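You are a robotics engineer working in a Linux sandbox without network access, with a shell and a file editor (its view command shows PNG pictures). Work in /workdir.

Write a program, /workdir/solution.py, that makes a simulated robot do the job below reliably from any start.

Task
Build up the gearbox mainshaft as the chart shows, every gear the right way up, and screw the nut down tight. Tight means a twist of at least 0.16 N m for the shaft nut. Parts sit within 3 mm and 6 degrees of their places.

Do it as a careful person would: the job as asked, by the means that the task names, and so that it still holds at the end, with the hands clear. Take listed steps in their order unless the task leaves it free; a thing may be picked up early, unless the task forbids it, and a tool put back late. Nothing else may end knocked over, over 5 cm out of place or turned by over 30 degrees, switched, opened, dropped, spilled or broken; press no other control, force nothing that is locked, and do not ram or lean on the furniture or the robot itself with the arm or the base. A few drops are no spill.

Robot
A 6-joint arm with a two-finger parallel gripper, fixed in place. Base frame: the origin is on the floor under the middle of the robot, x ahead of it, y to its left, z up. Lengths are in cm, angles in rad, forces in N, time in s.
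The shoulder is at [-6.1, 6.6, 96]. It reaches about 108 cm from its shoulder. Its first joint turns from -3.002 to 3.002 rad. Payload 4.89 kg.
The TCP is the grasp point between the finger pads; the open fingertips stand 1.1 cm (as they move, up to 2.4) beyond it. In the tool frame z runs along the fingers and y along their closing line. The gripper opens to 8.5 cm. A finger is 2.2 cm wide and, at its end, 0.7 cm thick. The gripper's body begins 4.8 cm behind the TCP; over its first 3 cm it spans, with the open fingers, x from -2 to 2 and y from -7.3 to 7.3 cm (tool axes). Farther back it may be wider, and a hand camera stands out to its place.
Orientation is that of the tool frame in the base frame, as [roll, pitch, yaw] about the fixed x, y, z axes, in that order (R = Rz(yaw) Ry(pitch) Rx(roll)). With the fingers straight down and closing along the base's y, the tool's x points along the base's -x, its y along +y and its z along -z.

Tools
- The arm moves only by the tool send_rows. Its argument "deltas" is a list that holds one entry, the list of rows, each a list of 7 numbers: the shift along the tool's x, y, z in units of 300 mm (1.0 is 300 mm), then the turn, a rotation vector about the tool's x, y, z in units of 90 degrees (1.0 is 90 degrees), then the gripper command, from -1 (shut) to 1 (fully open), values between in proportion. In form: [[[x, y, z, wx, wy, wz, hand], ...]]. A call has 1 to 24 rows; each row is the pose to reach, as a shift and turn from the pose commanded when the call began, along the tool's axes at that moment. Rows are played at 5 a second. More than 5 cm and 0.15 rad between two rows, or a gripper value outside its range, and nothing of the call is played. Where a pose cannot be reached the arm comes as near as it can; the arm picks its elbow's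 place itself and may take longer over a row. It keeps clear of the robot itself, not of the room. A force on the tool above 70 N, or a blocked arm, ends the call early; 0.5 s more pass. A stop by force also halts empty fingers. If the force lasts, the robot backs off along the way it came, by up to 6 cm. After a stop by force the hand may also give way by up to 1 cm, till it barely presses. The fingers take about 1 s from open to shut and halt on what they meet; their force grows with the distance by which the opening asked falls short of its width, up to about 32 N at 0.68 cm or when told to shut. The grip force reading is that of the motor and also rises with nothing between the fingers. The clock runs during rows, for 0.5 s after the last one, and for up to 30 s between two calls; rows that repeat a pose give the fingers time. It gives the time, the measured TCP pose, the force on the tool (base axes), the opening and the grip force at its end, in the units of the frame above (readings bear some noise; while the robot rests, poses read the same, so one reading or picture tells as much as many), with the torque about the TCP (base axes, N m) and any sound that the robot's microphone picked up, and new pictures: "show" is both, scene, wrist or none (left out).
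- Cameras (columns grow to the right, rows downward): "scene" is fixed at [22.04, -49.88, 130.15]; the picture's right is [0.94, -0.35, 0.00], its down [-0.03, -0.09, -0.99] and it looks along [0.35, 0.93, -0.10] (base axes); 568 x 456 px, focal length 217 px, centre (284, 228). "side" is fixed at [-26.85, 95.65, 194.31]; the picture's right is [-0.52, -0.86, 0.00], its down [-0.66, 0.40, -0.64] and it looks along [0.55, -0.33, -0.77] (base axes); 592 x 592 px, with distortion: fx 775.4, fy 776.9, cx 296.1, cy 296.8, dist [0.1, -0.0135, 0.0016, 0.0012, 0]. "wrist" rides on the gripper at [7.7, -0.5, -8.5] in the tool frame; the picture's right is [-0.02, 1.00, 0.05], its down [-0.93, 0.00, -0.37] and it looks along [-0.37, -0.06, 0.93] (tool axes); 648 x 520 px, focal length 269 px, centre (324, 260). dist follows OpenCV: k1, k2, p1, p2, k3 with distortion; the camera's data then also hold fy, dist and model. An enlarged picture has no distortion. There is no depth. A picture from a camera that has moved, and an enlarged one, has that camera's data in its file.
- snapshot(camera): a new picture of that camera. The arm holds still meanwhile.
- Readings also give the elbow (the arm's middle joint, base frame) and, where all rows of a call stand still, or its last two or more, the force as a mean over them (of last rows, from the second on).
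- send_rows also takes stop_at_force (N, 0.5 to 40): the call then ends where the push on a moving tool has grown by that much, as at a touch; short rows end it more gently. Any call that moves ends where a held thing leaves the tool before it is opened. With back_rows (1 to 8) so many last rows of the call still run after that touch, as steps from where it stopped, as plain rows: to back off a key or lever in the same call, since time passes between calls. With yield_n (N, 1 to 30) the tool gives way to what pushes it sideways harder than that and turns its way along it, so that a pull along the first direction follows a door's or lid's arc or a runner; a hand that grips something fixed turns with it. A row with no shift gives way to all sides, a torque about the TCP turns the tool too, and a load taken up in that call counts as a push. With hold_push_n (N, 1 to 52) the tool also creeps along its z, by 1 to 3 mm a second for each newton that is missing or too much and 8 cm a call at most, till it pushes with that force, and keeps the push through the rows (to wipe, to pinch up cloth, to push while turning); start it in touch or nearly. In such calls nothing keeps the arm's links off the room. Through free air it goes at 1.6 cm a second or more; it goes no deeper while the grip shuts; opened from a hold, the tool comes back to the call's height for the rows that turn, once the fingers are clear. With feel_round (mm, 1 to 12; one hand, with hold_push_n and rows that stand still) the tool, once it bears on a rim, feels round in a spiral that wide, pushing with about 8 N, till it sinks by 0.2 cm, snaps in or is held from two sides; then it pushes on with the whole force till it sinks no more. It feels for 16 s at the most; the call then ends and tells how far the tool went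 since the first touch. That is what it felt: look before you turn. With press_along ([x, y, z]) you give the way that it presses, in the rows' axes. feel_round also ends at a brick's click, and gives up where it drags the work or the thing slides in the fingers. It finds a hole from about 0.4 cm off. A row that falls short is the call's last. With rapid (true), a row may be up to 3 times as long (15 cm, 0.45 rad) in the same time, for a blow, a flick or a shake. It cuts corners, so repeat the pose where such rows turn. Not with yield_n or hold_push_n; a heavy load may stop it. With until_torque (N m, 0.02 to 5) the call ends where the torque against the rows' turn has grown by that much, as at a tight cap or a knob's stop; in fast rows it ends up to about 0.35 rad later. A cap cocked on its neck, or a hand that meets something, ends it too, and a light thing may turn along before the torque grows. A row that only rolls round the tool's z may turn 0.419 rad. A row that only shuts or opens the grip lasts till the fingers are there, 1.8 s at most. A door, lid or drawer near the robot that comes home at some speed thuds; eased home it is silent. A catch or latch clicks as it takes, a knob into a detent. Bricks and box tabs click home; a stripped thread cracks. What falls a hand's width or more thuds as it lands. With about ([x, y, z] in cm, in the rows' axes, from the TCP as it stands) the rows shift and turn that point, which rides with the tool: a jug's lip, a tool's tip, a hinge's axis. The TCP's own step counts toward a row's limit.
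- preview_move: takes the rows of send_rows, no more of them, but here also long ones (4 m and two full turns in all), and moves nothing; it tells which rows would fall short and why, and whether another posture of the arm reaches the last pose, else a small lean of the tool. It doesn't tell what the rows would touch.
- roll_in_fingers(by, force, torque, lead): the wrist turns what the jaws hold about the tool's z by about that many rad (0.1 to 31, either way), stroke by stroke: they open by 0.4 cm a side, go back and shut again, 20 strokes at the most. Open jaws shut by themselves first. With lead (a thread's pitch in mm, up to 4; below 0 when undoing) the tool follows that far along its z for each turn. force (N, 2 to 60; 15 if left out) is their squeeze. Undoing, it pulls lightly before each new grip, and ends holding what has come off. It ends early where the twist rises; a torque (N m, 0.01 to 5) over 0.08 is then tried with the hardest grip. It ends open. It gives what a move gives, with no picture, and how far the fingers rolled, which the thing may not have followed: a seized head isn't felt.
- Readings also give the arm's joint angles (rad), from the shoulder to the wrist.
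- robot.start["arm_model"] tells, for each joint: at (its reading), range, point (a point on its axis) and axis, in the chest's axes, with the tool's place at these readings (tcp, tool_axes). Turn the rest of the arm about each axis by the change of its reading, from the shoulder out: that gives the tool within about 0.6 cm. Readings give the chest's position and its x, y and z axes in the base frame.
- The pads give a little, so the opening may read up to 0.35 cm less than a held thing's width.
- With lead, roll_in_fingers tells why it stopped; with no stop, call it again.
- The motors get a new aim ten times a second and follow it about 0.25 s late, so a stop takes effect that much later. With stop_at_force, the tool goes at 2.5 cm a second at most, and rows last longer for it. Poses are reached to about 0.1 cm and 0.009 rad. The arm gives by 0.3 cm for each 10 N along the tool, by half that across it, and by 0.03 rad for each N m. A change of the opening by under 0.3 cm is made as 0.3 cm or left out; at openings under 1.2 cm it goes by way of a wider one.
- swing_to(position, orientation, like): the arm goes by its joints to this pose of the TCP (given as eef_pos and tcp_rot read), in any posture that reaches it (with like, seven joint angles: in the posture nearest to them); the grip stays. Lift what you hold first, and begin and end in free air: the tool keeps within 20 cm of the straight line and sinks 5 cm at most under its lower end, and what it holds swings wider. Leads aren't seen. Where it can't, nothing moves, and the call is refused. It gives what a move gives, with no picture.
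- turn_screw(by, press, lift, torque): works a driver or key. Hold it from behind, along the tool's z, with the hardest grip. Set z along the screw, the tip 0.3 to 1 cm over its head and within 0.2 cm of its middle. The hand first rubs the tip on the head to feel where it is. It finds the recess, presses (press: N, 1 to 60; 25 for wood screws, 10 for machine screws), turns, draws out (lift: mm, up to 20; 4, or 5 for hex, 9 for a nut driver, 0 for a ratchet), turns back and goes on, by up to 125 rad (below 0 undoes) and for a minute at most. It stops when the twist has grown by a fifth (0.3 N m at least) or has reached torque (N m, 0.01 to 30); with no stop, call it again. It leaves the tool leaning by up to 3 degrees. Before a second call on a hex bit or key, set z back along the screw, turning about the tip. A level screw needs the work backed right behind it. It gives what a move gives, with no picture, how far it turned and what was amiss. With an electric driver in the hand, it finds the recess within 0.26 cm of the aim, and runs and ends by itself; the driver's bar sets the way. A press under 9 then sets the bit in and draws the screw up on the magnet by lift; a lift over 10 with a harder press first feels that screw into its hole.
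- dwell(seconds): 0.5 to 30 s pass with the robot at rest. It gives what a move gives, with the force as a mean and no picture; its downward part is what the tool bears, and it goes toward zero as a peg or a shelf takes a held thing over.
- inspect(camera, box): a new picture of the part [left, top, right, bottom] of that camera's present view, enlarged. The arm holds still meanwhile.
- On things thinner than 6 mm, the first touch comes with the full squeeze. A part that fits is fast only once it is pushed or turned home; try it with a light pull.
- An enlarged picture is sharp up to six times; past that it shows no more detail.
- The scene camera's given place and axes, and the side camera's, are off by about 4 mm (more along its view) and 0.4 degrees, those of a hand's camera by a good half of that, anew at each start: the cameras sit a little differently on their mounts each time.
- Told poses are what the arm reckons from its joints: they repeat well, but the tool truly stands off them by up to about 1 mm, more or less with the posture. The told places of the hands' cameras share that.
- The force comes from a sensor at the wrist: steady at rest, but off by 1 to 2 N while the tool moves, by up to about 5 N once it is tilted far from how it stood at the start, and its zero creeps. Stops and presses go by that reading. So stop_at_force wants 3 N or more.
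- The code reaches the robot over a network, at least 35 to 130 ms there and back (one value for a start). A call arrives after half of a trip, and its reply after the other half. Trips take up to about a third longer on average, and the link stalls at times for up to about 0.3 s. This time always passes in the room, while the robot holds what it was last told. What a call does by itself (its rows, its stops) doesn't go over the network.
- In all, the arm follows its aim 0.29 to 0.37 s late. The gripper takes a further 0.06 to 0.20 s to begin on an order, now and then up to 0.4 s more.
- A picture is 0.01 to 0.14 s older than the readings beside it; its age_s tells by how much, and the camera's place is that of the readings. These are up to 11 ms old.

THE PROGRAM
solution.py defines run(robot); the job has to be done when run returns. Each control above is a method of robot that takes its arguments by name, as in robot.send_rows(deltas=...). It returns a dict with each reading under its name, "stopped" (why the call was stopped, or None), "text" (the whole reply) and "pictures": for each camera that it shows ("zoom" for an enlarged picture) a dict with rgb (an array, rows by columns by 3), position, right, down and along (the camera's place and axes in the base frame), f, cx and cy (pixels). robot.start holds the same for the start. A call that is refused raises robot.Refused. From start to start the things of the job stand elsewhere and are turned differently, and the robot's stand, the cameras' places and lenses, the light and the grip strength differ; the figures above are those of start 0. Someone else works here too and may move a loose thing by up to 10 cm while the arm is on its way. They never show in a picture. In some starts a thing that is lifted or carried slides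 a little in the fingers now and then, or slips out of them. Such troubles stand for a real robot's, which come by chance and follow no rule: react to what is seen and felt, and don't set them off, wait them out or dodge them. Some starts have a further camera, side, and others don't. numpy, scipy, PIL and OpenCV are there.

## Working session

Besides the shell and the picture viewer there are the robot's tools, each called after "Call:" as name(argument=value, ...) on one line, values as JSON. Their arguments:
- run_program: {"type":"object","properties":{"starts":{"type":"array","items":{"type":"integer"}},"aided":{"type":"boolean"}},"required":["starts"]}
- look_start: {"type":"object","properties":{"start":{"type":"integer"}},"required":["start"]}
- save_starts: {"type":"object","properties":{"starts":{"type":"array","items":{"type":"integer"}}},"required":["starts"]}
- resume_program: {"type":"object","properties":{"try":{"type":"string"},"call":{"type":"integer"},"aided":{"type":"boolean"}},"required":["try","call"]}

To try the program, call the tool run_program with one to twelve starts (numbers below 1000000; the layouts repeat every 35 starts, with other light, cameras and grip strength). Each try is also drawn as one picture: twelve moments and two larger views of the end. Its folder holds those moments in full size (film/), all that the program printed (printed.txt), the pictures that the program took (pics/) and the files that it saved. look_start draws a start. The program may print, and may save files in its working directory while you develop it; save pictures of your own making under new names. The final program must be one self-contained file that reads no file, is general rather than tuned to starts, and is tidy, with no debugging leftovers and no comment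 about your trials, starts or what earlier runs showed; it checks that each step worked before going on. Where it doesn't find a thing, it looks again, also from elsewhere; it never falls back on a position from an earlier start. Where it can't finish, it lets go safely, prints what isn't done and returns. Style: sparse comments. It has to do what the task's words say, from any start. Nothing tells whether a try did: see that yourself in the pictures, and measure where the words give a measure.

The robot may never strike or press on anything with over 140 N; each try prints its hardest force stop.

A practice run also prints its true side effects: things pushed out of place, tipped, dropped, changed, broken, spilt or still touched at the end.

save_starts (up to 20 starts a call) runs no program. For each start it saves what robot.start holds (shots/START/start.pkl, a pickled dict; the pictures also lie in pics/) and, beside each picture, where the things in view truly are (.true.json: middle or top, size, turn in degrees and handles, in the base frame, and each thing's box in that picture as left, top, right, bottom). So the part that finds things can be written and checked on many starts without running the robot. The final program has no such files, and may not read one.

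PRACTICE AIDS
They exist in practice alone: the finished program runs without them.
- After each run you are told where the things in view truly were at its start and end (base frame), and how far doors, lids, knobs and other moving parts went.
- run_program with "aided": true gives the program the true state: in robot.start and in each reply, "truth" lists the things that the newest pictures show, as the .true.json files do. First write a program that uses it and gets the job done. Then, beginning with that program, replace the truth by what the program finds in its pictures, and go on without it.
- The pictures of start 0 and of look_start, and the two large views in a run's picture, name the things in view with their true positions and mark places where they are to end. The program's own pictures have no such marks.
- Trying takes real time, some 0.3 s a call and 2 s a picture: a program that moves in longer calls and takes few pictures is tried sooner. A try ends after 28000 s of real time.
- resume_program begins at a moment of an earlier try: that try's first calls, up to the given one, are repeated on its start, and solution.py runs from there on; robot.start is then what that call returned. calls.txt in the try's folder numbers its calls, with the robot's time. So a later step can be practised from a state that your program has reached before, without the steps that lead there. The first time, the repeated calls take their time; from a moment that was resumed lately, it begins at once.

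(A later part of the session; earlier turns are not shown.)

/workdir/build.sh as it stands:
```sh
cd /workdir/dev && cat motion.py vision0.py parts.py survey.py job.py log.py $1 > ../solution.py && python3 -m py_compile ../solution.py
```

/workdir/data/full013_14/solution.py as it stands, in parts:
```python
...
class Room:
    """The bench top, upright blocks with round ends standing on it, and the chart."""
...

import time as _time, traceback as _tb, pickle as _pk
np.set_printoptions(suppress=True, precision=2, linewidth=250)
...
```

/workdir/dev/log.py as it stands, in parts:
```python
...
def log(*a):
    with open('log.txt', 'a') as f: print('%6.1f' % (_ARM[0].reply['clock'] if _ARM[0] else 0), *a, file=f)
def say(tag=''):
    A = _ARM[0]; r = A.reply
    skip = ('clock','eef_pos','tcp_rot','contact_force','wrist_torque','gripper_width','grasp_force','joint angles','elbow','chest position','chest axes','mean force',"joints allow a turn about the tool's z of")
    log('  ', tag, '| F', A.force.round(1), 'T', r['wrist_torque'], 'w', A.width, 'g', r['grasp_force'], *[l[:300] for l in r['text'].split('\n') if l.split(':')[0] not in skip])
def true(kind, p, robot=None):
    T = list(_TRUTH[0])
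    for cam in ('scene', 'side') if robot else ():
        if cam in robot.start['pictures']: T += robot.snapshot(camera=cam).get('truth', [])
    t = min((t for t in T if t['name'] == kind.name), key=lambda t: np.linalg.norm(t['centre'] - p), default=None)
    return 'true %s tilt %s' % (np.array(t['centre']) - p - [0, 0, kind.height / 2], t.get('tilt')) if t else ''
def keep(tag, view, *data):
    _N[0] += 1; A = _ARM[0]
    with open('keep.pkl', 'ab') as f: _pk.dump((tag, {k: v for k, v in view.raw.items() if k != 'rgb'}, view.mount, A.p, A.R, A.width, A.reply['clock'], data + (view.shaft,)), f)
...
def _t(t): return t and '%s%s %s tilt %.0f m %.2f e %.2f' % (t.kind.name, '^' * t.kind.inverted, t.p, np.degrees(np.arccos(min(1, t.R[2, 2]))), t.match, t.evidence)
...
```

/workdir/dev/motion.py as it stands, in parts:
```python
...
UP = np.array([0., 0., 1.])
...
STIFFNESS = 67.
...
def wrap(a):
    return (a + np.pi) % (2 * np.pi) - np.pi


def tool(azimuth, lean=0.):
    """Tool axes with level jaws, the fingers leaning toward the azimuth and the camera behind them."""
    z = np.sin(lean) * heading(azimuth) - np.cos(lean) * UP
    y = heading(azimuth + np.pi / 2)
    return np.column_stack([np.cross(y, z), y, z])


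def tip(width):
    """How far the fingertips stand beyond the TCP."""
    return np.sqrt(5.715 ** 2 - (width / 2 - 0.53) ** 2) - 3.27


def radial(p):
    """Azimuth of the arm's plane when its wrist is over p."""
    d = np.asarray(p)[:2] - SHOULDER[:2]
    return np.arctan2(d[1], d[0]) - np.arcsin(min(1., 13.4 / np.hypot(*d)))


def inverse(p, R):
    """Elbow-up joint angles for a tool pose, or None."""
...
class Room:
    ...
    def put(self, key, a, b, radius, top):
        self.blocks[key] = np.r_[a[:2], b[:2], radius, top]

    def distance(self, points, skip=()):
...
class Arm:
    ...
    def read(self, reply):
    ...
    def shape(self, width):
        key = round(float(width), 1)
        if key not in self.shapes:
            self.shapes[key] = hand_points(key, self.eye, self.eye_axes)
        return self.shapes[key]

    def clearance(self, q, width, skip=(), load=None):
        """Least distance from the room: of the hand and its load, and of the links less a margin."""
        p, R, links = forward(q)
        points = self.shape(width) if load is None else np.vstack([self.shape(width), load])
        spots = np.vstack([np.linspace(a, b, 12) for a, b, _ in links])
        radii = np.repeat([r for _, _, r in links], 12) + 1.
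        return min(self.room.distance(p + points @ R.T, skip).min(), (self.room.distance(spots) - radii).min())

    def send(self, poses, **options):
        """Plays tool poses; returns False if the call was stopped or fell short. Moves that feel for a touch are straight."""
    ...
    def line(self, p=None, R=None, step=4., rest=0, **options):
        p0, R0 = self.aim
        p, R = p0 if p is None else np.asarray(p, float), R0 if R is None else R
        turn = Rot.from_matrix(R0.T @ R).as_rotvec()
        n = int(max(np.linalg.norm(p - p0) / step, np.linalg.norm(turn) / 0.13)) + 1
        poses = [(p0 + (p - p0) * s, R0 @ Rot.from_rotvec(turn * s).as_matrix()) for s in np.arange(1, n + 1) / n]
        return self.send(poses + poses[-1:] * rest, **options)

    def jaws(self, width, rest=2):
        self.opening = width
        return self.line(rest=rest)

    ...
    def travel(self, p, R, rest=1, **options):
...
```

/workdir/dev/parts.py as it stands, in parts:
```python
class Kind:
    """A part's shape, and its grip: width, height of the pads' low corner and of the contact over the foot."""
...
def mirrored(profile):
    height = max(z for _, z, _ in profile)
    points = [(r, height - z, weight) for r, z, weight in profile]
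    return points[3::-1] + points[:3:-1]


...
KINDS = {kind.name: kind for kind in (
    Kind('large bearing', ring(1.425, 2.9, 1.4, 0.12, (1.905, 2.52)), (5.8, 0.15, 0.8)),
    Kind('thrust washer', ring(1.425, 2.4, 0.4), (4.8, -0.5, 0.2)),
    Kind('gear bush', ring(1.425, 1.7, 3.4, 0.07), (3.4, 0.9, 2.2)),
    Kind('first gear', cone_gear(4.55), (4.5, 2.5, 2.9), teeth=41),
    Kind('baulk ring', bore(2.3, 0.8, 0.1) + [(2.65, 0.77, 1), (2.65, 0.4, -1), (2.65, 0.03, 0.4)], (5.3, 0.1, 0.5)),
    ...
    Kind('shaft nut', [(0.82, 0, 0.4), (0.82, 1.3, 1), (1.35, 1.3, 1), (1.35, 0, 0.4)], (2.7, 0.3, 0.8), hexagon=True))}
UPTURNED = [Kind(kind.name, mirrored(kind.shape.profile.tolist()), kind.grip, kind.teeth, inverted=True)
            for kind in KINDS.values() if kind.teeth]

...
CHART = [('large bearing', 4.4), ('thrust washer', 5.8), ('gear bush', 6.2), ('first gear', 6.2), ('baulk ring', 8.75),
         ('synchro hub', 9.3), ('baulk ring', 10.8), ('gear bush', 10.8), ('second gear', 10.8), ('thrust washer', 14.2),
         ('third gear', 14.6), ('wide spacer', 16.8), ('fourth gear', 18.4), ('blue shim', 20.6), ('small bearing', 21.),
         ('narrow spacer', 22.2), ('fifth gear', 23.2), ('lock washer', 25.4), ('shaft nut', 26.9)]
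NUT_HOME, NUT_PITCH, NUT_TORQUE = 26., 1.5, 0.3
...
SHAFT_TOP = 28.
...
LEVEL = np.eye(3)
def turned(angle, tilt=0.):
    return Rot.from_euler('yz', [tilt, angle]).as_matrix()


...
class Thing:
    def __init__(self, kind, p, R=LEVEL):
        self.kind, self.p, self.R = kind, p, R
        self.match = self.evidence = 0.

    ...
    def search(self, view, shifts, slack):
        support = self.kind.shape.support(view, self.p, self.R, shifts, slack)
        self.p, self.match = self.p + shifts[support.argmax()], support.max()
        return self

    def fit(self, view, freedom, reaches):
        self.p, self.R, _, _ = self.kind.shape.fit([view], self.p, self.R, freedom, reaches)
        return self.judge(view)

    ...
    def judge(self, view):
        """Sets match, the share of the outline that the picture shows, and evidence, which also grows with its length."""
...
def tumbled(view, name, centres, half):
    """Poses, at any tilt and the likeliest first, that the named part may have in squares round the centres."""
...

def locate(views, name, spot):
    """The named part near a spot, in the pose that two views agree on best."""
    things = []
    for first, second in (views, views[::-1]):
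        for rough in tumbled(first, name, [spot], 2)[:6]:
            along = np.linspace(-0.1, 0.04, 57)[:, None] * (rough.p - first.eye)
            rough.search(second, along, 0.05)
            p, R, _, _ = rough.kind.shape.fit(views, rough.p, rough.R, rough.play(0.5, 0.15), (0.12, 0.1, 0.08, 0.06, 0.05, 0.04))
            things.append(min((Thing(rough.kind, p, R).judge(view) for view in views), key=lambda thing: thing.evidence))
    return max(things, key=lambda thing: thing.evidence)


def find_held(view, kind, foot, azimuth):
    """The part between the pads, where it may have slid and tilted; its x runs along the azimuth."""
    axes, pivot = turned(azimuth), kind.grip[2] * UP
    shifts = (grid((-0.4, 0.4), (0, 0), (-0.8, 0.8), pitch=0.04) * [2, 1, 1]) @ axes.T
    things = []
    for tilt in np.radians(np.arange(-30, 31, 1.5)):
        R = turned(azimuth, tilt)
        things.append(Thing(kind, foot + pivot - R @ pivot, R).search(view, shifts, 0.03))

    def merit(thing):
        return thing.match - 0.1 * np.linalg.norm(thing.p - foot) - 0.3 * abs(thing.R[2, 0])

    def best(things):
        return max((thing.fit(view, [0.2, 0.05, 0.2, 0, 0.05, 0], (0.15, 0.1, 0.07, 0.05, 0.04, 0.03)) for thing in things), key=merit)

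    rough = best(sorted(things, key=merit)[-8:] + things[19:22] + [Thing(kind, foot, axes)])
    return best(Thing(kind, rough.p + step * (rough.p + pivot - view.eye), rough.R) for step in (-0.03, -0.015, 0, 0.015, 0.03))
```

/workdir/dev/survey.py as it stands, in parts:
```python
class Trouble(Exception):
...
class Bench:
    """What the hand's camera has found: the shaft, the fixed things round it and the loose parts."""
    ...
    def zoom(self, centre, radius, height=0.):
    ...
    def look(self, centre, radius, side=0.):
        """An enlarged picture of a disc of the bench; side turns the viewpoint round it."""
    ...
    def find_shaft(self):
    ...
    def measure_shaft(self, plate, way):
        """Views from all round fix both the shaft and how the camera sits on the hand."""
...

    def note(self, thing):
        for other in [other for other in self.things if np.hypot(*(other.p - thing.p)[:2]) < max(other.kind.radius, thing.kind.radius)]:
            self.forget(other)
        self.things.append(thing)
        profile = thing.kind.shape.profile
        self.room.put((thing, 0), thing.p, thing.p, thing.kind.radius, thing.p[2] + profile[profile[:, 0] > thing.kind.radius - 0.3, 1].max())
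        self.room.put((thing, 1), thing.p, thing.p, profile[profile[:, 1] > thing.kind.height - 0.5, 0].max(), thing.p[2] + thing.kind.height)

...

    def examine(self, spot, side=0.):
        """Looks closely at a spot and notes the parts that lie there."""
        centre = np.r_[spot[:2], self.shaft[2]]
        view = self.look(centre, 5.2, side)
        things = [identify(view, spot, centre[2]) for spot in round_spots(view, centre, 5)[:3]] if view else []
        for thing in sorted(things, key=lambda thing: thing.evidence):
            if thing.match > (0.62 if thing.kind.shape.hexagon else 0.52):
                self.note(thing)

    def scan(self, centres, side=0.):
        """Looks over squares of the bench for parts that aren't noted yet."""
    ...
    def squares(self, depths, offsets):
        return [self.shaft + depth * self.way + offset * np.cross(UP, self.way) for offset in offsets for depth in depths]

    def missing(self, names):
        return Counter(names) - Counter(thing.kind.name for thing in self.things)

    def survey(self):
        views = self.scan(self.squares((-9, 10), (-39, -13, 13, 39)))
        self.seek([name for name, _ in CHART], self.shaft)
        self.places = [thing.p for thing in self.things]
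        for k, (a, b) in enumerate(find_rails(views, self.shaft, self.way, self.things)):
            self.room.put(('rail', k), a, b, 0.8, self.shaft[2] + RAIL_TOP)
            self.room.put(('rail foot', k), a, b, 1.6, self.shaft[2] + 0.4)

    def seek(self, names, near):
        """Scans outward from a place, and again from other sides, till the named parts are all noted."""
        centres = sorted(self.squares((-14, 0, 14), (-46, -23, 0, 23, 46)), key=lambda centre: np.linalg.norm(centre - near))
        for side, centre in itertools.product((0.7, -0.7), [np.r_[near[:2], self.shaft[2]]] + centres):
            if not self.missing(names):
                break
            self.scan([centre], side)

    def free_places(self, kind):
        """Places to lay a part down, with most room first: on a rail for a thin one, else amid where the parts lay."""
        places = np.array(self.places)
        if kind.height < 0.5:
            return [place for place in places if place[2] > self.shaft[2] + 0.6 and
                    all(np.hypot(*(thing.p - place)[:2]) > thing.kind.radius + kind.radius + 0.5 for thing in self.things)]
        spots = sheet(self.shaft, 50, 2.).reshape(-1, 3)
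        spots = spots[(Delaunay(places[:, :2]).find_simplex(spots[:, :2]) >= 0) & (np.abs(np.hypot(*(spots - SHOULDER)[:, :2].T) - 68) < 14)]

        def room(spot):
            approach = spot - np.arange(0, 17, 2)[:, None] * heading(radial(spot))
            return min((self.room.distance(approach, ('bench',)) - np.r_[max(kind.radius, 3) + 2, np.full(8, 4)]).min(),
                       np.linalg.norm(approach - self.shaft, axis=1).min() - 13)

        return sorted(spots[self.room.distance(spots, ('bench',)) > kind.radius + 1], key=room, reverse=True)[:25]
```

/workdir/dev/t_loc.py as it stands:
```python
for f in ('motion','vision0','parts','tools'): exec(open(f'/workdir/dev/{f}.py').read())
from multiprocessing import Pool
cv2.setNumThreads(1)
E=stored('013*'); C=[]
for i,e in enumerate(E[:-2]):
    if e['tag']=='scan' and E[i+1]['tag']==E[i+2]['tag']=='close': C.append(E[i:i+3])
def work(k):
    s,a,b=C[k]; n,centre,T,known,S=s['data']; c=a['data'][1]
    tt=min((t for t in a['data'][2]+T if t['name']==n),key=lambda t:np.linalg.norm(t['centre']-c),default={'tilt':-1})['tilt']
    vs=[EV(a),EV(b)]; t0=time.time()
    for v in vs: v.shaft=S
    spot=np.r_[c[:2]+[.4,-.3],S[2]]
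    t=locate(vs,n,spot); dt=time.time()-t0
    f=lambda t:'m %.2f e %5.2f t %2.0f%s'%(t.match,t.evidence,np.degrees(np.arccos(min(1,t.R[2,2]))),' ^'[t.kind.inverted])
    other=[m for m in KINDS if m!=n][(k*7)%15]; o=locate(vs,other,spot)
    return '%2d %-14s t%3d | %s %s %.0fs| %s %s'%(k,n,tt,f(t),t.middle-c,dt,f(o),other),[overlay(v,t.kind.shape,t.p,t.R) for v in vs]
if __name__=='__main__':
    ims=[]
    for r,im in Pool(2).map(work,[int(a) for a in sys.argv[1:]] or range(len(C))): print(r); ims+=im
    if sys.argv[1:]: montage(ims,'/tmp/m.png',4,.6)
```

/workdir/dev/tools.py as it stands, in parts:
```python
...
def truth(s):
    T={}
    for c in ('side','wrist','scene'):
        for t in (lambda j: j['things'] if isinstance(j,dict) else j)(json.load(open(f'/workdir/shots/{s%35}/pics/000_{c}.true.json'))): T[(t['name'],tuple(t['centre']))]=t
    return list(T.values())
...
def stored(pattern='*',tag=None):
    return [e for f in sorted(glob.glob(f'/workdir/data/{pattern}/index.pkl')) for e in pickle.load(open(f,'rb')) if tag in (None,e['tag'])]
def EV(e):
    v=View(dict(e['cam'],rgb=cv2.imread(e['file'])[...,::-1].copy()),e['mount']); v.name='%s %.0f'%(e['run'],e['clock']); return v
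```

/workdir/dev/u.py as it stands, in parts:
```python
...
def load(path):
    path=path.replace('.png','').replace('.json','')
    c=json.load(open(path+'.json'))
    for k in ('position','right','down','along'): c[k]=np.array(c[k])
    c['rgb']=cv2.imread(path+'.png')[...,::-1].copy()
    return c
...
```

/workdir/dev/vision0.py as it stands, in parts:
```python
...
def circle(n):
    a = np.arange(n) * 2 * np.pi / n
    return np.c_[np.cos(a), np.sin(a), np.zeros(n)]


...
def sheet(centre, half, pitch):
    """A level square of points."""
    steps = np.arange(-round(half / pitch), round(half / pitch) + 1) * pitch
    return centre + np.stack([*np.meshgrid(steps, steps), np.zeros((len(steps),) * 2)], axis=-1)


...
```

```bash
cd /workdir; cp dev/job.py dev/job_old.py; cat > dev/job.py <<'E'


class Setback(Exception):
    """A step failed in a way that another attempt may mend."""


class Grasp:
    """How the hand holds a part: its lean from the part's axis, and the part's foot in the tool frame."""

    def __init__(self, kind, lean, low, shift=0., width=None):
        self.kind, self.lean, self.low = kind, lean, low
        self.width = width or kind.grip[0]
        self.gape = min(self.width + 1.2, 8.5)
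        rise, slope = kind.grip[2] - low, max(np.tan(lean), 1e-3)
        ahead = (min(rise / slope, 2.2 * np.cos(lean)) - rise * slope) / 2 + shift
        self.held = [1.1, 0, tip(self.width)] + np.array([ahead, 0, -low]) @ tool(0, lean)

    def pose(self, foot, axes):
        R = axes @ tool(0, self.lean)
        return foot - R @ self.held, R


def way_out(axes):
    """As nearly upward as a part can leave the open jaws."""
    way = UP - axes[2, 1] * axes[:, 1]
    return way / np.linalg.norm(way)


class Job:
    def __init__(self, robot):
        self.robot = robot
        self.arm = Arm(robot)
        self.bench = Bench(robot, self.arm)
        self.grasp = None
        self.shunned = []

    @property
    def facing(self):
        """The axes of a part on its way down the shaft."""
        return turned(radial(self.bench.shaft))

    def shaft_clearance(self, grasp, seat):
        body = self.arm.shape(grasp.width)
        p, R = grasp.pose(self.bench.shaft, self.facing)
        body = p + body[body[:, 2] < -4.7] @ R.T
        return min(self.bench.room.distance(body + z * UP, self.bench.keys()).min() for z in np.arange(seat - 0.2, SHAFT_TOP, 1.))

    def bench_clearance(self, grasp, foot, axes, thing=None):
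        """Room for the hand on its way down to a part."""
        arm, skip = self.arm, ('bench', (thing, 0), (thing, 1))
        p, R = grasp.pose(foot, axes)
        if min((p + arm.shape(width) @ R.T)[:, 2].min() for width in (grasp.width, grasp.gape)) < self.bench.shaft[2] - 0.15:
            return -1.
        qs = [inverse(p + rise * way_out(axes), R) for rise in (0, 3, 7)]
        if any(q is None or q[2] < 0.25 for q in qs):
            return -1.
        body = arm.shape(grasp.gape)
        return min(arm.clearance(qs[0], grasp.width, skip), *(arm.clearance(q, grasp.gape, skip) for q in qs),
                   (p + body[body[:, 2] < -4.7] @ R.T)[:, 2].min() - self.bench.shaft[2])

    def grasps(self, kind, seat):
        """Grasps and their worth: with a seat, those that lead toward it; without, any that lift the part."""
        _, low, middle = kind.grip
        if not seat:
            for lean, height, shift in itertools.product(np.radians([0, 15, 30, 46]), {max(low, 0.03), max(middle - 0.2, 0.03)}, (0, 0.6, -0.6)):
                if not shift or lean < 0.3 or (shift > 0 and middle - height > 0.4):
                    yield Grasp(kind, lean, height, shift), -2 * lean - abs(shift) - 0.5 * (height > max(low, 0.03))
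        elif kind.inverted:
            yield from ((Grasp(kind, lean, low), lean) for lean in np.radians([40, 43, 46]))
        else:
            leans = np.radians([] if kind.shape.hexagon else [0, 15, 25, 30, 35, 38, 40, 42, 44, 46])
            for grasp in [Grasp(kind, lean, low) for lean in leans] + [Grasp(kind, 0., max(low, 0.03))]:
                roomy = self.shaft_clearance(grasp, seat)
                if roomy > 0.4:
                    yield grasp, 1.5 * min(roomy, 1.1) - 0.2 * grasp.lean - 2 * (grasp.low - low)

    def choose_grasp(self, thing, seat=None, margin=0.25):
        """The grasp with most room, and the part's axes as that grasp sees them."""
        hexagon, options = thing.kind.shape.hexagon, []
        base = thing.R if thing.askew or hexagon else turned(radial(thing.p))
        for spin in range(0, 360, 60 if seat else 30) if hexagon else range(-175, 176, 7):
            axes = base @ turned(np.radians(spin))
            if abs(axes[2, 1]) < 0.45:
                options.append((axes, hexagon and spin % 60 > 0, abs(wrap(np.arctan2(-axes[0, 1], axes[1, 1]) - radial(thing.p)))))
        best, choice = -np.inf, None
        for (grasp, worth), (axes, by_corners, turn) in itertools.product(self.grasps(thing.kind, seat), options):
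            if by_corners:
                grasp, worth = Grasp(grasp.kind, grasp.lean, grasp.low, 0.4, 1.15 * grasp.width), worth - 2
            R = grasp.pose(thing.p, axes)[1]
            worth -= 0.15 * turn + 3 * abs(axes[2, 1]) + sum(np.trace(R.T @ other) > 2.85 for other in self.shunned)
            free = self.bench_clearance(grasp, thing.p, axes, thing) if worth + 2.1 > best else -1.
            if free > margin and worth + min(free, 1.5) + min(free, 0.6) + 4 * min(free - 0.2, 0) > best:
                best, choice = worth + min(free, 1.5) + min(free, 0.6) + 4 * min(free - 0.2, 0), (grasp, axes)
                _o = '  grasp lean %.0f low %.2f turn %.0f free %.2f world %.0f roll %.0f' % (np.degrees(grasp.lean), grasp.low, np.degrees(turn), free, np.degrees(np.arccos(-R[2, 2])), np.degrees(np.arcsin(R[2, 1])))  #DEV
        if choice: log(_o, 'direct' if seat else 'staging')  #DEV
        return choice

    def holding(self):
        return self.grasp is not None and abs(self.arm.width - self.grasp.width + 0.15) < 0.45

    def check_hold(self):
        if not self.holding():
            say('LOST')  #DEV
            raise Setback('it is not in the fingers')

    def foot(self):
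        return self.arm.p + self.arm.R @ self.grasp.held

    def height(self):
        return (self.foot() - self.bench.shaft)[2]

    def carry(self, foot, axes):
        arrived = self.arm.travel(*self.grasp.pose(foot, axes))
        self.check_hold()
        if not arrived:
            say('NOT THERE')  #DEV
            raise Setback('the arm was stopped')

    def pick(self, thing, grasp, axes):
        arm, bench, kind = self.arm, self.bench, thing.kind
        threaded = bench.round_shaft(thing.p)
        up = UP if threaded else way_out(axes)
        arm.opening = grasp.gape
        self.shunned.append(grasp.pose(thing.p, axes)[1])
        rise = max(7, SHAFT_TOP + 3 + (bench.shaft - thing.p)[2]) if threaded else 7
        if not arm.travel(*grasp.pose(thing.p + rise * up, axes), rest=4):
            raise Setback('the arm was stopped')
        if rise > 7 and not arm.line(*grasp.pose(thing.p + 7 * up, axes), stop_at_force=8):
            raise Setback('the hand met something')
        view = bench.zoom(thing.p, kind.radius + 1, kind.height)
        seen = Thing(kind, thing.p, thing.R).search(view, sheet(np.zeros(3), 0.8, 0.08).reshape(-1, 3), 0.05)
        seen.fit(view, [0.1, 0.1, 0.1, 0, 0, 0] if thing.askew else seen.play(0.1), (0.12, 0.08, 0.05, 0.04))
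        log('  look', seen.p - thing.p, 'm %.2f' % seen.match, true(kind, seen.middle - kind.height / 2 * UP))  #DEV
        bench.forget(thing)
        if seen.match < 0.47 or np.linalg.norm(seen.p - thing.p) > 0.6:
            raise Setback('it is not where it lay')
        arm.line(*grasp.pose(seen.p + (max(kind.height - grasp.low, 3) + 0.6) * up, axes), step=2.)
        arm.line(*grasp.pose(seen.p - 0.03 * up, axes), step=0.4, stop_at_force=8)
        say('down %s' % ((arm.p + arm.R @ grasp.held - seen.p) @ axes))  #DEV
        if (arm.p + arm.R @ grasp.held - seen.p) @ up > 0.3:
            arm.line(*grasp.pose(seen.p + 7 * up, axes))
            raise Setback('the hand met something')
        self.grasp = grasp
        arm.jaws(grasp.width - 1.)
        say('shut')  #DEV
        self.check_hold()
        rim = kind.radius * circle(12)
        arm.load = grasp.held + np.vstack([rim, rim + kind.height * UP]) @ tool(0, grasp.lean)
        if threaded:
            self.draw_up(SHAFT_TOP + 3)
        else:
            arm.line(arm.aim[0] + 6.5 * up, step=2.)
        say('lifted')  #DEV
        self.check_hold()
        self.shunned.clear()

    def let_go(self):
        arm = self.arm
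        away = -arm.R[:, 2] if self.bench.round_shaft(self.foot()) else way_out(arm.R)
        arm.jaws(self.grasp.gape, rest=3)
        arm.load, self.grasp = np.zeros((0, 3)), None
        arm.line(arm.aim[0] + 7 * away, step=2., rest=2)

    def look_in_hand(self, axes, guided=False):
        """Corrects the grasp by how the part is seen to sit between the pads; one that the shaft guides can't shift aside."""
        self.check_hold()
        arm, grasp, kind, foot = self.arm, self.grasp, self.grasp.kind, self.foot()
        view = self.bench.zoom(foot - 0.5 * UP, kind.radius + 0.5, kind.height + 1)
        seen = find_held(view, kind, foot, axes)
        tilt = np.arcsin(seen.R[:, 2] @ axes[:, 0])
        log('  in hand', (seen.p - foot) @ axes, 'tilt %.1f m %.2f' % (np.degrees(tilt), seen.match), true(kind, foot), 'SLID' * bool(np.linalg.norm(seen.p - foot) > .2 or abs(tilt) > .03)); keep('hand', view, kind.name, foot, axes)  #DEV
        if seen.match > 0.55:
            shift = (seen.p - foot) * (UP if guided else 1)
            grasp.held = grasp.held + shift @ arm.R
            grasp.low -= shift @ axes[:, 2]
            grasp.lean += tilt * (abs(tilt) > (0.05 if guided else 0.025))

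    def sink(self, base, axes, goal, gentle=(), force=4.5):
        """Lowers the part's foot to a height over the base, slowly near the gentle heights; False at a touch."""
        arm = self.arm
        heights = [(arm.aim[0] + arm.aim[1] @ self.grasp.held - base)[2]]
        start = self.grasp.pose(base + heights[0] * UP, axes)
        if np.linalg.norm(start[0] - arm.aim[0]) > 0.01:
            arm.line(*start, step=0.3)
        while heights[-1] > goal:
            z = heights[-1]
            heights.append(max(goal, z - 2, *(min(z - 0.1, mark + 0.35) for mark in gentle if z > mark - 0.3)))
        through = arm.send([self.grasp.pose(base + z * UP, axes) for z in heights[1:] + heights[-1:] * 2], stop_at_force=force)
        say('%s z %.2f off %s' % ('sank' if through else 'STOP', (self.foot() - base)[2], ((self.foot() - base) @ axes)[:2]))  #DEV
        self.check_hold()
        return through

    def draw_up(self, height):
        arm = self.arm
        for _ in range(3):
            arm.line(arm.aim[0] + max(height - self.height(), 0) * UP, stop_at_force=25)
            self.check_hold()
            if self.height() > height - 0.3:
                return
        raise Setback('it sticks on the shaft')

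    def feel_middle(self, foot, play):
        """Touches the shaft with the near and the far side of the bore; returns the shift to midway between."""
        arm, way, ends, rest = self.arm, self.facing[:, 0], [], self.arm.force
        for sign in (1, -1):
            expected = 2 * play - ends[0] if ends else play
            for reach in expected + np.arange(0.1, 0.75, 0.1):
                arm.line(*self.grasp.pose(foot + sign * reach * way, self.facing), step=0.3, rest=2)
                self.check_hold()
                log('    probe %+.2f at %+.3f' % (sign * reach, (self.foot() - foot) @ way), (arm.force - rest) @ self.facing)  #DEV
                if sign * (rest - arm.force) @ way > 1.5:
                    break
            ends.append((self.foot() - foot) @ way)
        log('  felt %.3f play %.3f of %.3f' % (np.mean(ends), np.ptp(ends) / 2, play))  #DEV
        return np.mean(ends) * way

    def check_room(self, seat):
        if self.shaft_clearance(self.grasp, seat) < 0.1 or (self.grasp.kind.shape.hexagon and abs(self.grasp.lean) > 0.2):
            raise Setback('it has shifted too far in the fingers')

    def centre(self, seat):
        """Brings the part just above the step that fills its bore; returns the line to aim along from there."""
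        axis = self.bench.shaft
        entry, play = self.grasp.kind.entry(seat)
        for _ in range(4):
            self.look_in_hand(self.facing)
            self.check_room(seat)
            if not play:
                return axis
            if self.height() < entry + 1.5:
                axis = axis + self.feel_middle(axis + (entry + 0.9) * UP, play)
                if self.sink(axis, self.facing, entry + 0.35, (entry + 0.6,)):
                    axis = axis - 0.7 * (self.foot() - axis) * [1, 1, 0]
                return axis
            if not self.sink(axis, self.facing, entry + 0.9):
                self.draw_up(self.height() + 0.6)
        raise Setback('it catches on the shaft')

    def slide_home(self, axis, seat):
        """Lowers the part to its seat. Where it catches, the hand yields to the side push and stirs it."""
        arm, grasp, kind, axes, rest = self.arm, self.grasp, self.grasp.kind, self.facing, self.arm.force
        entry, catches = kind.entry(seat)[0], []

        def landing():
            return seat + max(-grasp.low, 0.2 * (kind.bore > 2))

        while len(catches) < 3 or catches[-3] - catches[-1] > 0.25:
            entering = kind.height > 1.3 and self.height() > entry - 0.9
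            force = 10 if kind.height > 1.3 and not entering else 4.5
            through = self.sink(axis, axes, entry - 1.2 if entering else seat - 0.5, (entry, entry - 0.35, landing(), seat - 0.2), force)
            if through and entering and self.height() < entry - 0.9:
                continue
            if self.height() > landing() + 0.22:
                self.look_in_hand(axes, guided=True)
            catches.append(self.height())
            if catches[-1] < landing() + 0.22:
                return True
            self.check_room(seat)
            pressed = (catches[-1] - 0.2) * UP
            arm.line(*grasp.pose(axis + pressed, axes), step=0.2, rest=2)
            say('  pressed z %.2f off %s dF %s' % (self.height(), ((self.foot() - axis) @ axes)[:2], (arm.force - rest) @ axes))  #DEV
            axis = axis + np.clip((arm.force - rest) / STIFFNESS, -0.12, 0.12) * [1, 1, 0]
            if self.height() > catches[-1] - 0.1:
                arm.send([grasp.pose(axis + pressed + 0.12 * side, axes) for side in (*circle(10), *circle(10)[:2], 0 * UP)])
                say('  stirred z %.2f' % self.height())  #DEV
            arm.line(*grasp.pose(axis + (self.height() + 0.05) * UP, axes), step=0.2)
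        return False

    def thread(self, seat):
        """Carries the held part over the shaft's tip and takes it down to its seat."""
        self.carry(self.bench.shaft + (SHAFT_TOP + 2.5) * UP, self.facing)
        self.arm.line(self.arm.aim[0] - 1.2 * UP, rest=2)
        for _ in range(3):
            if self.slide_home(self.centre(seat), seat):
                return
            log('  AGAIN')  #DEV
            self.draw_up(self.grasp.kind.entry(seat)[0] + 1.1)
        raise Setback('it sticks on the shaft')

    def lay_down(self, seat):
        """Sets the held part down where it can be grasped afresh; a gear that is upside down is stood on its teeth."""
        bench, grasp, kind = self.bench, self.grasp, self.grasp.kind
        if bench.round_shaft(self.foot()):
            self.draw_up(SHAFT_TOP + 3)
        on_edge = kind.inverted and grasp.lean > 0.6

        def laid(place, turn):
            axes = turned(radial(place) + turn, on_edge * np.pi / 2)
            foot = place + on_edge * (kind.radius * UP - kind.height / 2 * axes[:, 2])
            free = self.bench_clearance(grasp, foot + max(-grasp.low - (foot - bench.shaft)[2], 0) * UP, axes)
            return min(free, 1.5) - 0.05 * abs(abs(turn) - on_edge * np.pi / 2), foot, axes

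        for place in bench.free_places(kind):
            free, foot, axes = max((laid(place, turn) for turn in np.radians(np.arange(-140, 141, 7))), key=lambda option: option[0])
            thing = Thing(KINDS[kind.name], foot + kind.height * axes[:, 2], axes @ turned(0, np.pi), True) if on_edge else Thing(kind, foot, axes)
            if free > 0.1 and (not seat or self.choose_grasp(thing, seat)):
                log('  lay down at', place, on_edge)  #DEV
                self.carry(foot + 6.5 * UP, axes)
                self.arm.line(rest=2)
                self.look_in_hand(axes)
                self.sink(foot, axes, -0.6, (0, -0.3))
                self.let_go()
                return place
        raise Trouble('there is no free place to lay it down')

    def tighten(self):
        """Grasps the nut afresh, squarely over the shaft, and runs it down till it resists."""
        arm, shaft, kind = self.arm, self.bench.shaft, self.grasp.kind
        height, self.grasp = self.height(), Grasp(kind, 0., kind.grip[1])
        arm.jaws(self.grasp.gape)
        for _ in range(5):
            azimuth = np.arctan2(-arm.R[0, 1], arm.R[1, 1])
            arm.line(*self.grasp.pose(shaft + max(height, NUT_HOME) * UP, turned(azimuth)), step=0.3, rest=2)
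            reply = arm.read(self.robot.roll_in_fingers(by=22, lead=NUT_PITCH, torque=NUT_TORQUE))
            arm.aim, height = (arm.p, arm.R), self.height()
            say('rolled z %.2f' % height)  #DEV
            if 'twist rose to the torque' in reply['text']:
                return True
        return False

    def seated(self, kind, height):
        """Whether the part is seen level at its height on the shaft."""
        place = self.bench.shaft + height * UP
        view = self.bench.zoom(place - 0.5 * UP, kind.radius + 1, kind.height + 2)
        things = [Thing(kind, place + rise * UP, turned(angle)).fit(view, [0.1, 0.1, 0.2, 0, 0, kind.shape.hexagon], (0.2, 0.12, 0.08, 0.05, 0.04))
                  for rise in (0, 0.3, 0.6, 0.9) for angle in np.radians([0, 15, 30, 45] if kind.shape.hexagon else [0])]
        seen = max(things, key=lambda thing: thing.match)
        log('  SEATED', seen.p - place, 'm %.2f' % seen.match, true(kind, place)); keep('seat', view, kind.name, place, 0)  #DEV
        return seen.match > 0.52 and np.linalg.norm(seen.p - place) < 0.24

    def fit_part(self, name, seat, count):
        """Fits one part, of which count lie about; mends what goes wrong on the way."""
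        bench, kind, near = self.bench, KINDS[name], self.bench.shaft
        self.shunned.clear()
        for _ in range(12):
            log('=====', name, seat)  #DEV
            try:
                if self.holding():
                    near = self.lay_down(seat if self.grasp.kind.name == name else None)
                bench.seek([name] * count, near, seat)
                things = sorted((thing for thing in bench.things if thing.kind.name == name), key=lambda thing: np.linalg.norm(thing.p - near))
                things = [thing for thing in things if thing.askew] or things
                if not things:
                    raise Trouble('it was not found')
                if np.linalg.norm(things[0].p - bench.shaft - seat * UP) < 0.27 and things[0].R[2, 2] > 0.997 and not kind.shape.hexagon:
                    return bench.forget(things[0])
                thing, plan, direct = self.choose_part(things, seat)
                near = thing.p
                self.pick(thing, *plan)
                if direct and not thing.kind.inverted:
                    self.thread(seat)
                    tight = not kind.shape.hexagon or self.tighten()
                    self.let_go()
                    if self.seated(kind, NUT_HOME if kind.shape.hexagon else seat) and tight:
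                        return
                    if kind.shape.hexagon:
                        raise Trouble('it did not go down tight')
                    near = bench.shaft
            except (Setback, Blocked) as setback:
                print(f'{name}: {setback}; trying again')
                log('SETBACK', setback)  #DEV
                if self.grasp and not self.holding():
                    near = self.foot()
                    self.let_go()
                    log('   lost at', near, 'now', true(kind, near, self.robot))  #DEV
        raise Trouble('it could not be fitted')

    def choose_part(self, things, seat):
        """What to take and how: for the shaft if there is room, else to move it, else a neighbour that is in the way."""
        neighbours = [other for other in self.bench.things if other not in things
                      and 0 < np.hypot(*(other.p - things[0].p)[:2]) - other.kind.radius - things[0].kind.radius + 0.3 < 2.5]
        for group, goal, margin in ((things, seat, 0.25), (things, None, -0.1), (neighbours, None, 0.1), (things, None, -0.9)):
            for thing in group:
                plan = self.choose_grasp(thing, goal, margin)
                if plan:
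                    return thing, plan, goal is not None
        raise Trouble('there is no room to grasp it')

    def withdraw(self):
        """Frees the hand and takes it clear."""
        arm = self.arm
        try:
            if self.holding():
                self.lay_down(None)
        except (Setback, Blocked, Trouble):
            if self.holding():
                arm.line(arm.aim[0] - self.height() * UP, stop_at_force=6)
        if self.grasp:
            self.let_go()
        arm.line(arm.aim[0] - 6 * arm.R[:, 2] + 4 * UP, stop_at_force=15)


def run(robot):
    job, steps = Job(robot), list(CHART)
    try:
        job.bench.find_shaft()
        job.bench.survey()
        while steps:
            name, seat = steps[0]
            job.fit_part(name, seat, sum(name == other for other, _ in steps))
            job.bench.occupy(Thing(KINDS[name], job.bench.shaft + seat * UP))
            steps.pop(0)
        print('The mainshaft is built up and its nut is tight.')
    except (Trouble, Blocked, robot.Refused) as trouble:
        print(f'Stopped at the {steps[0][0]}: {trouble}. Not done: {", ".join(name for name, _ in steps)}.')
        log(_tb.format_exc())  #DEV
    job.withdraw()
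E
python3 - <<'E'
s=open('/workdir/dev/parts.py').read()
s=s.replace('''    def __init__(self, kind, p, R=LEVEL):
        self.kind, self.p, self.R = kind, p, R
''','''    """A part with the place of its foot and its axes; askew if it doesn't lie flat on the bench or on a rail."""

    def __init__(self, kind, p, R=LEVEL, askew=False):
        self.kind, self.p, self.R, self.askew = kind, p, R, askew
''')
s=s.replace('''UPTURNED = [Kind(kind.name, mirrored(kind.shape.profile.tolist()), kind.grip, kind.teeth, inverted=True)
            for kind in KINDS.values() if kind.teeth]''','''UPTURNED = [Kind(name, mirrored(KINDS[name].shape.profile.tolist()), grip, KINDS[name].teeth, inverted=True) for name, grip in (
    ('first gear', (4.6, 2.62, 3.)), ('second gear', (7.85, 0.6, 1.55)), ('third gear', (7.05, 0.7, 1.55)),
    ('fourth gear', (6.05, 0.7, 1.55)), ('fifth gear', (5.05, 0.7, 1.55)))]''')
s=s.replace('''def find_held(view, kind, foot, azimuth):
    """The part between the pads, where it may have slid and tilted; its x runs along the azimuth."""
    axes, pivot = turned(azimuth), kind.grip[2] * UP''','''def find_held(view, kind, foot, axes):
    """The part between the pads, where it may have slid and tilted."""
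    pivot = kind.grip[2] * UP''')
s=s.replace('''        R = turned(azimuth, tilt)
        things.append(Thing(kind, foot + pivot - R @ pivot, R)''','''        R = axes @ turned(0, tilt)
        things.append(Thing(kind, foot + (axes - R) @ pivot, R)''')
s=s.replace("0.3 * abs(thing.R[2, 0])","0.3 * abs(thing.R[:, 2] @ axes[:, 0])").replace("(rough.p + pivot - view.eye)","(rough.p + axes @ pivot - view.eye)")
s=s.replace('''def locate(views, name, spot):
    """The named part near a spot, in the pose that two views agree on best."""''','''def locate(views, name, spot, half):
    """Poses of the named part near a spot, by how well two views agree on them."""''').replace("tumbled(first, name, [spot], 2)[:6]","tumbled(first, name, [spot], half)[:8]")
s=s.replace('''min((Thing(rough.kind, p, R).judge(view) for view in views), key=lambda thing: thing.evidence))
    return max(things, key=lambda thing: thing.evidence)''','''min((Thing(rough.kind, p, R, True).judge(view) for view in views), key=lambda thing: thing.evidence))
    return sorted(things, key=lambda thing: -thing.evidence)''')
open('/workdir/dev/parts.py','w').write(s)

s=open('/workdir/dev/survey.py').read()
a=s.index('    def note(self'); b=s.index('    def examine(')
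s=s[:a]+'''    def occupy(self, thing):
        kind, profile, sway = thing.kind, thing.kind.shape.profile, np.hypot(*thing.R[:2, 2])
        for k, ring in enumerate((profile[profile[:, 0] > kind.radius - 0.3], profile[profile[:, 1] > kind.height - 0.5])):
            a, b = (thing.p + z * thing.R[:, 2] for z in (ring[:, 1].min(), ring[:, 1].max()))
            self.room.put((thing, k), a, b, ring[:, 0].max(), max(a[2], b[2]) + sway * ring[:, 0].max())

    def keys(self):
        return [(thing, k) for thing in self.things for k in (0, 1)]

    def note(self, thing):
        for other in list(self.things):
            if np.hypot(*(other.p - thing.p)[:2]) < max(other.kind.radius, thing.kind.radius) and not (thing.askew or other.askew):
                self.forget(other)
        self.things.append(thing)
        self.occupy(thing)

    def forget(self, thing):
        self.things.remove(thing)
        del self.room.blocks[thing, 0], self.room.blocks[thing, 1]

    def round_shaft(self, p):
        return np.hypot(*(p - self.shaft)[:2]) < 2

'''+s[b:]
a=s.index('    def seek(self'); b=s.index('    def free_places(')
s=s[:a]+'''    def unexplained(self, thing, seat):
        """Whether a sighting is neither a noted part nor one that is fitted below the seat."""
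        if self.round_shaft(thing.middle):
            return thing.p[2] > self.shaft[2] + seat - 0.4
        return all(np.hypot(*(other.middle - thing.middle)[:2]) > (1.5 if other.kind.name == thing.kind.name else 0.3) for other in self.things)

    def size_up(self, name, spot, seat, half=2):
        """Looks from two sides for the named part, in any pose, near a spot; notes it if it is there."""
        views = [self.look(spot, half + 3.5, side) for side in (0.7, -0.7)]
        things = [thing for thing in locate(views, name, spot, half) if self.unexplained(thing, seat)] if all(views) else []
        if things: log('size_up', spot, _t(things[0])); [keep('close', v, name, spot, list(_TRUTH[0]), []) for v in views]  #DEV
        if not things or things[0].match < 0.48 or things[0].evidence < 0.4:
            return False
        thing = things[0]
        if thing.R[2, 2] < (0.3 if thing.kind.inverted else 0) and (thing.kind.inverted or not thing.kind.teeth):
            thing = Thing(KINDS[name], thing.p + thing.kind.height * thing.R[:, 2], thing.R @ turned(0, np.pi), True)
        if thing.R[2, 2] > 0.997 and abs(thing.p[2] - self.shaft[2]) < 0.15:
            thing = Thing(thing.kind, np.r_[thing.p[:2], self.shaft[2]], turned(np.arctan2(thing.R[1, 0], thing.R[0, 0])))
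        self.note(thing)
        return True

    def rummage(self, view, centre, name, seat, tried):
        """Follows up the likeliest signs of a part that doesn't lie flat."""
        leads = 0
        for thing in tumbled(view, name, sheet(centre, 14, 14).reshape(-1, 3), 7):
            spot = np.r_[thing.middle[:2], self.shaft[2]]
            if leads < 3 and thing.evidence > 0.15 and self.unexplained(thing, seat) and all(np.linalg.norm(spot - other) > 1.5 for other in tried):
                leads += 1
                tried.append(spot)
                if self.size_up(name, spot, seat):
                    return

    def search_shaft(self, name, seat):
        """A part that came loose over the shaft may have slid to its seat or may hang on a step."""
        heights = [seat] + [step for step in (seat + 3.4, 14.2, 21.5, 27) if step > seat + 2]
        any(self.size_up(name, self.shaft + height * UP, seat, 3) for height in heights if height < SHAFT_TOP)

    def seek(self, names, near, seat=SHAFT_TOP):
        """Searches outward from a place, and again from other sides, till the named parts are all noted."""
        centres = sorted(self.squares((-14, 0, 14), (-46, -23, 0, 23, 46)), key=lambda centre: np.linalg.norm(centre - near))
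        tried = []
        for k, (side, centre) in enumerate(itertools.product((0.7, -0.7), [np.r_[near[:2], self.shaft[2]]] + centres)):
            for name in self.missing(names) if k == (0 if self.round_shaft(near) and near[2] < self.shaft[2] + SHAFT_TOP else 1) else ():
                self.search_shaft(name, seat)
            if not self.missing(names):
                break
            known = list(self.things)
            for view in self.scan([centre], side):
                for thing in [thing for thing in self.things if thing not in known]:
                    self.forget(thing)
                    if not self.size_up(thing.kind.name, np.r_[thing.p[:2], centre[2]], seat) and thing.match > 0.65:
                        self.note(thing)
                for name in self.missing(names):
                    self.rummage(view, centre, name, seat, tried)

'''+s[b:]
open('/workdir/dev/survey.py','w').write(s)
E
sed -i 's/t=locate(vs,n,spot);/t=locate(vs,n,spot,2)[0];/; s/o=locate(vs,other,spot)/o=locate(vs,other,spot,2)[0]/' dev/t_loc.py; sed -i 's/Pool(4)/Pool(2)/' dev/t_tum.py; OMP_NUM_THREADS=1 python3 dev/t_tum.py | cut -c1-100; grep -h LOST runs/012*/log.txt | cut -c1-250; python3 - <<'E'
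for f in ('motion','vision0','parts','tools'): exec(open(f'/workdir/dev/{f}.py').read())
print([(s,t['tilt']) for s in range(35) for t in truth(s) if t.get('tilt')])
E
```

```text
 0 small bearing  t  0 | --------------------- | m 0.76 e  1.84 t 71  17.5 narrow spacer 6s
 1 thrust washer  t 23 | m 0.67 e  1.01 t 23  | m 0.51 e  0.52 t  4  11.2 narrow spacer 4s
 2 third gear     t  0 | m 0.36 e  0.04 t  6  | m 0.52 e  0.87 t  0  0.1 fourth gear 5s
 3 first gear     t  4 | m 0.40 e  0.27 t  6  | m 0.71 e  1.04 t 51^ 6.3 large bearing 7s
 4 synchro hub    t 16 | m 0.72 e  1.90 t 16  | m 0.78 e  1.14 t 43  5.4 gear bush 7s
 5 blue shim      t  7 | m 0.67 e  0.96 t  7  | m 0.83 e  0.88 t 63  11.1 narrow spacer 5s
 6 baulk ring     t168 | m 0.74 e  1.15 t 12  | m 0.43 e  0.25 t 95  1.2 large bearing 4s
 7 gear bush      t124 | m 0.76 e  1.09 t 56  | m 0.68 e  0.43 t 74  6.7 wide spacer 4s
 9 fourth gear    t 13 | m 0.75 e  2.08 t 12  | m 0.76 e  0.52 t 49  5.9 narrow spacer 5s
10 narrow spacer  t180 | m 0.58 e  0.74 t 44  | m 0.57 e  0.53 t 90  6.5 second gear 4s
12 thrust washer  t 22 | m 0.56 e  0.64 t 18  | m 0.73 e  0.77 t 51  12.0 synchro hub 4s
13 baulk ring     t  0 | m 0.67 e  0.95 t  0  | m 0.67 e  0.67 t 86  13.5 fifth gear 4s
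14 fifth gear     t -1 | m 0.78 e  2.24 t 34  | m 0.80 e  0.66 t 50^ 24.1 synchro hub 6s
15 synchro hub    t  0 | m 0.60 e  1.28 t  0  | m 0.71 e  1.02 t 59  26.7 first gear 7s
16 baulk ring     t 20 | m 0.60 e  0.75 t 19  | m 0.60 e  0.54 t 64  6.5 thrust washer 4s
17 large bearing  t  0 | m 0.74 e  2.07 t  1  | m 0.95 e  1.83 t 90  17.2 first gear 6s
18 wide spacer    t180 | m 0.66 e  1.07 t  1  | m 0.62 e  0.68 t 20  0.2 small bearing 5s
19 baulk ring     t 10 | m 0.69 e  0.99 t  9  | m 0.71 e  0.76 t 66  15.0 synchro hub 4s
20 synchro hub    t180 | m 0.61 e  1.33 t  1  | m 0.70 e  0.99 t 81  20.4 small bearing 7s
21 narrow spacer  t  0 | m 0.70 e  1.12 t  1  | m 0.59 e  0.53 t 54  15.7 first gear 4s
22 fourth gear    t  0 | m 0.73 e  2.01 t  2  | m 0.64 e  0.51 t 76  10.9 second gear 6s
23 blue shim      t180 | m 0.70 e  1.06 t  0  | m 0.85 e  1.12 t 63  16.5 third gear 4s
24 baulk ring     t174 | m 0.67 e  0.95 t  5  | m 0.49 e  0.32 t 91  8.0 gear bush 4s
25 small bearing  t  0 | m 0.81 e  2.42 t  0  | m 0.80 e  1.98 t 63  19.9 thrust washer 6s
27 first gear     t  0 | m 0.52 e  0.93 t  6  | m 0.66 e  0.98 t 61  12.7 baulk ring 9s
28 fourth gear    t180 | m 0.76 e  1.57 t  1^ | m 0.70 e  0.63 t 80  9.3 gear bush 6s
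29 baulk ring     t  0 | m 0.71 e  1.05 t  0  | m 0.62 e  0.57 t 76  10.2 fourth gear 4s
31 large bearing  t  0 | m 0.77 e  2.22 t  0  | m 0.76 e  1.85 t 53  9.4 gear bush 6s
32 second gear    t  0 | m 0.42 e  0.37 t  9^ | m 0.67 e  1.03 t 64^ 3.9 baulk ring 8s
 189.1    LOST | F [-2.1  0.3  2.1] T [-0.15, -0.05, -0.14] w 2.36 g 0.0 heard: thud stopped in row 9: the held thing left the tool; the commanded pose is now the measured one
 292.5    LOST | F [-2.6  0.2  2.2] T [-0.07, -0.09, -0.11] w 4.37 g 0.1 heard: thud stopped in row 16: the held thing left the tool; the commanded pose is now the measured one
 619.6    LOST | F [ 0.1 -0.2 -0.9] T [0.03, -0.13, 0.0] w 6.04 g 0.1 heard: thud stopped in row 7: the held thing left the tool; the commanded pose is now the measured one
 688.1    LOST | F [-0.1 -0.5 -0.1] T [0.06, -0.03, 0.02] w 2.2 g 0.0
 230.2    LOST | F [ 1.2 -2.   1. ] T [0.22, 0.28, 0.24] w 3.52 g 0.1
 368.1    LOST | F [ 0.6  0.4 -1.1] T [0.05, 0.0, -0.03] w 4.32 g 0.1 stopped in row 4: the held thing left the tool; the commanded pose is now the measured one
 198.4    LOST | F [-2.6  0.5 -1.2] T [-0.05, -0.39, -0.22] w 3.79 g 0.0 stopped in row 4: the held thing left the tool; the commanded pose is now the measured one
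 461.5    LOST | F [-1.9  0.8 -1.1] T [-0.08, -0.33, -0.2] w 4.37 g 0.0 heard: thud stopped in row 5: the held thing left the tool; the commanded pose is now the measured one
 231.8    LOST | F [ 0.7  1.9 -0.4] T [-0.21, 0.02, -0.16] w 3.51 g 0.1
[(3, 5), (14, 2), (16, 6)]
```

```bash
cd /workdir; python3 - <<'E'
s=open('/workdir/dev/survey.py').read()
s=s.replace('''        leads = 0
        for thing in tumbled(view, name, sheet(centre, 14, 14).reshape(-1, 3), 7):
            spot = np.r_[thing.middle[:2], self.shaft[2]]
            if leads < 3 and thing.evidence > 0.15 and''','''        leads, things = 0, tumbled(view, name, [centre, *(centre + 10.5 * circle(8))], 5.5)
        for thing in sorted(things, key=lambda thing: -thing.evidence - 0.8 * thing.R[2, 2]):
            spot = np.r_[thing.middle[:2], self.shaft[2]]
            if leads < 3 and thing.evidence > 0 and''')
open('/workdir/dev/survey.py','w').write(s)
E
cat > dev/exp8.py <<'E'

import inspect as _insp
_run = run
def run(robot):
    rng = np.random.default_rng(int(robot.start['pictures']['scene']['rgb'].sum()))
    send, state = robot.send_rows, dict(mode=None)
    fit = Job.fit_part
    def fit_part(self, name, seat, count):
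        state['mode'] = rng.choice(['carry', 'sink', None], p=P_DROP); state['job'] = self
        return fit(self, name, seat, count)
    Job.fit_part = fit_part
    def patched(deltas, **o):
        names = [f.function for f in _insp.stack(0)]
        rows = deltas[0]
        if state['mode'] and 'thread' in names and state['mode'] in names:
            hand, job = rows[0][6], state['job']
            k = int(rng.integers(0, max(len(rows) - 3, 1)))
            for r in rows[k:]: r[6] = min(1., hand + 2. / 4.25)
            log('INJECT', state['mode'], k, len(rows)); state['mode'] = None
            send(deltas=[rows])
            send(deltas=[[[0] * 6 + [rows[-1][6]]] * 3])
            return dict(send(deltas=[[[0] * 6 + [hand]] * 3]), stopped='dev')
        return send(deltas=deltas, **o)
    robot.send_rows = patched
    try: _run(robot)
    except Exception as e: log(_tb.format_exc()); print('CRASH', repr(e))
    _print('cpu %.0f' % _time.process_time())
_print = print
def print(*a):
    if 'trying again' not in a[0]: _print(*[str(x)[:90] for x in a])
P_DROP = [.55, .2, .25]
E
sh build.sh exp8.py; cat > /tmp/a.py <<'E'
import types
exec(open('/workdir/solution.py').read().split('import time as _time')[0]); exec(open('/workdir/dev/tools.py').read())
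def log(*a): LOG.append(' '.join(map(str,a)))
E=stored('013*'); C=[E[i:i+3] for i,e in enumerate(E[:-2]) if e['tag']=='scan' and E[i+1]['tag']==E[i+2]['tag']=='close']
for k in (1,3,4,5,6,7,9,12,14,16,19,23,24,26,28):
    s,a,b=C[k]; n,centre,T,known,S=s['data']; c=a['data'][1]; LOG=[]
    st=pickle.load(open('/workdir/shots/%s/start.pkl'%s['run'].split('start')[1],'rb'))
    job=Job(types.SimpleNamespace(start=st)); B=job.bench
    L=open('/workdir/data/%s/log.txt'%s['run']).read(); way=np.array(eval(re.search(r'measure_shaft True \[.*?\] (\[.*?\])',L)[1]))
    job.arm.room=Room(70); job.arm.travel=lambda *a,**k:True; B.snapshot=B.zoom=lambda *a:None
    fit_shaft=lambda *a:(1,S,s['mount']); find_chart=lambda *a:(np.fromstring(re.search(r'find_chart \[(.*?)\]',L)[1],sep=' '),way)
    B.measure_shaft(S+1.2*UP,way)
    for j,(p,q) in enumerate(eval(re.search(r'find_rails (.*)',L)[1])):
        p,q=[S+x[0]*way+x[1]*np.cross(UP,way) for x in (p,q)]; B.room.put(('rail',j),p,q,.8,S[2]+1.2); B.room.put(('rf',j),p,q,1.6,S[2]+.4)
    for m,p,R in known: B.note(Thing(KINDS[m],p,R))
    vs=[EV(a),EV(b)]
    for v in vs: v.shaft=S
    B.look=lambda *a:vs.pop(0); keep=lambda *a:0; _t=lambda t:''; _TRUTH=[[]]
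    print(k,n,B.size_up(n,np.r_[c[:2],S[2]],4),end=' '); t=B.things[-1]; t0=time.time()
    try: r=job.choose_part([t],dict(CHART[::-1])[n]); print(t.askew,r[0].kind.name if r[0] is not t else '',LOG[-1],'%.0fs'%(time.time()-t0))
    except Trouble as e: print(e)
E
python3 /tmp/a.py
```

```text
1 thrust washer True True    grasp lean 30 low 0.03 turn 119 free 0.33 world 52 roll 11 staging 2s
3 first gear True True    grasp lean 44 low 2.50 turn 5 free 2.26 world 42 roll 4 direct 0s
4 synchro hub True True    grasp lean 0 low 0.15 turn 50 free 0.44 world 15 roll 10 staging 3s
5 blue shim True True    grasp lean 0 low 0.03 turn 52 free 0.85 world 7 roll 4 staging 1s
6 baulk ring True True    grasp lean 0 low 0.10 turn 61 free 0.26 world 12 roll -0 staging 3s
7 gear bush True True    grasp lean 46 low 0.90 turn 28 free 0.57 world 11 roll 2 direct 0s
9 fourth gear True True    grasp lean 35 low 0.15 turn 104 free 0.48 world 19 roll 8 direct 1s
12 thrust washer True True    grasp lean 44 low -0.50 turn 66 free 0.38 world 22 roll 1 direct 1s
14 fifth gear True True    grasp lean 38 low 0.15 turn 69 free 1.50 world 5 roll 1 direct 0s
16 baulk ring True True    grasp lean 46 low 0.10 turn 59 free 1.62 world 26 roll 2 direct 0s
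19 baulk ring True True    grasp lean 30 low 0.30 turn 37 free 0.03 world 25 roll 8 staging 5s
23 blue shim True False    grasp lean 30 low 0.03 turn 7 free 1.39 world 30 roll 0 staging 2s
24 baulk ring True True    grasp lean 15 low 0.30 turn 150 free 0.01 world 13 roll -5 staging 7s
26 wide spacer True True    grasp lean 40 low 0.15 turn 97 free 0.45 world 14 roll 1 direct 1s
28 fourth gear True False    grasp lean 46 low 0.70 turn 21 free 1.58 world 46 roll 0 direct 0s
```

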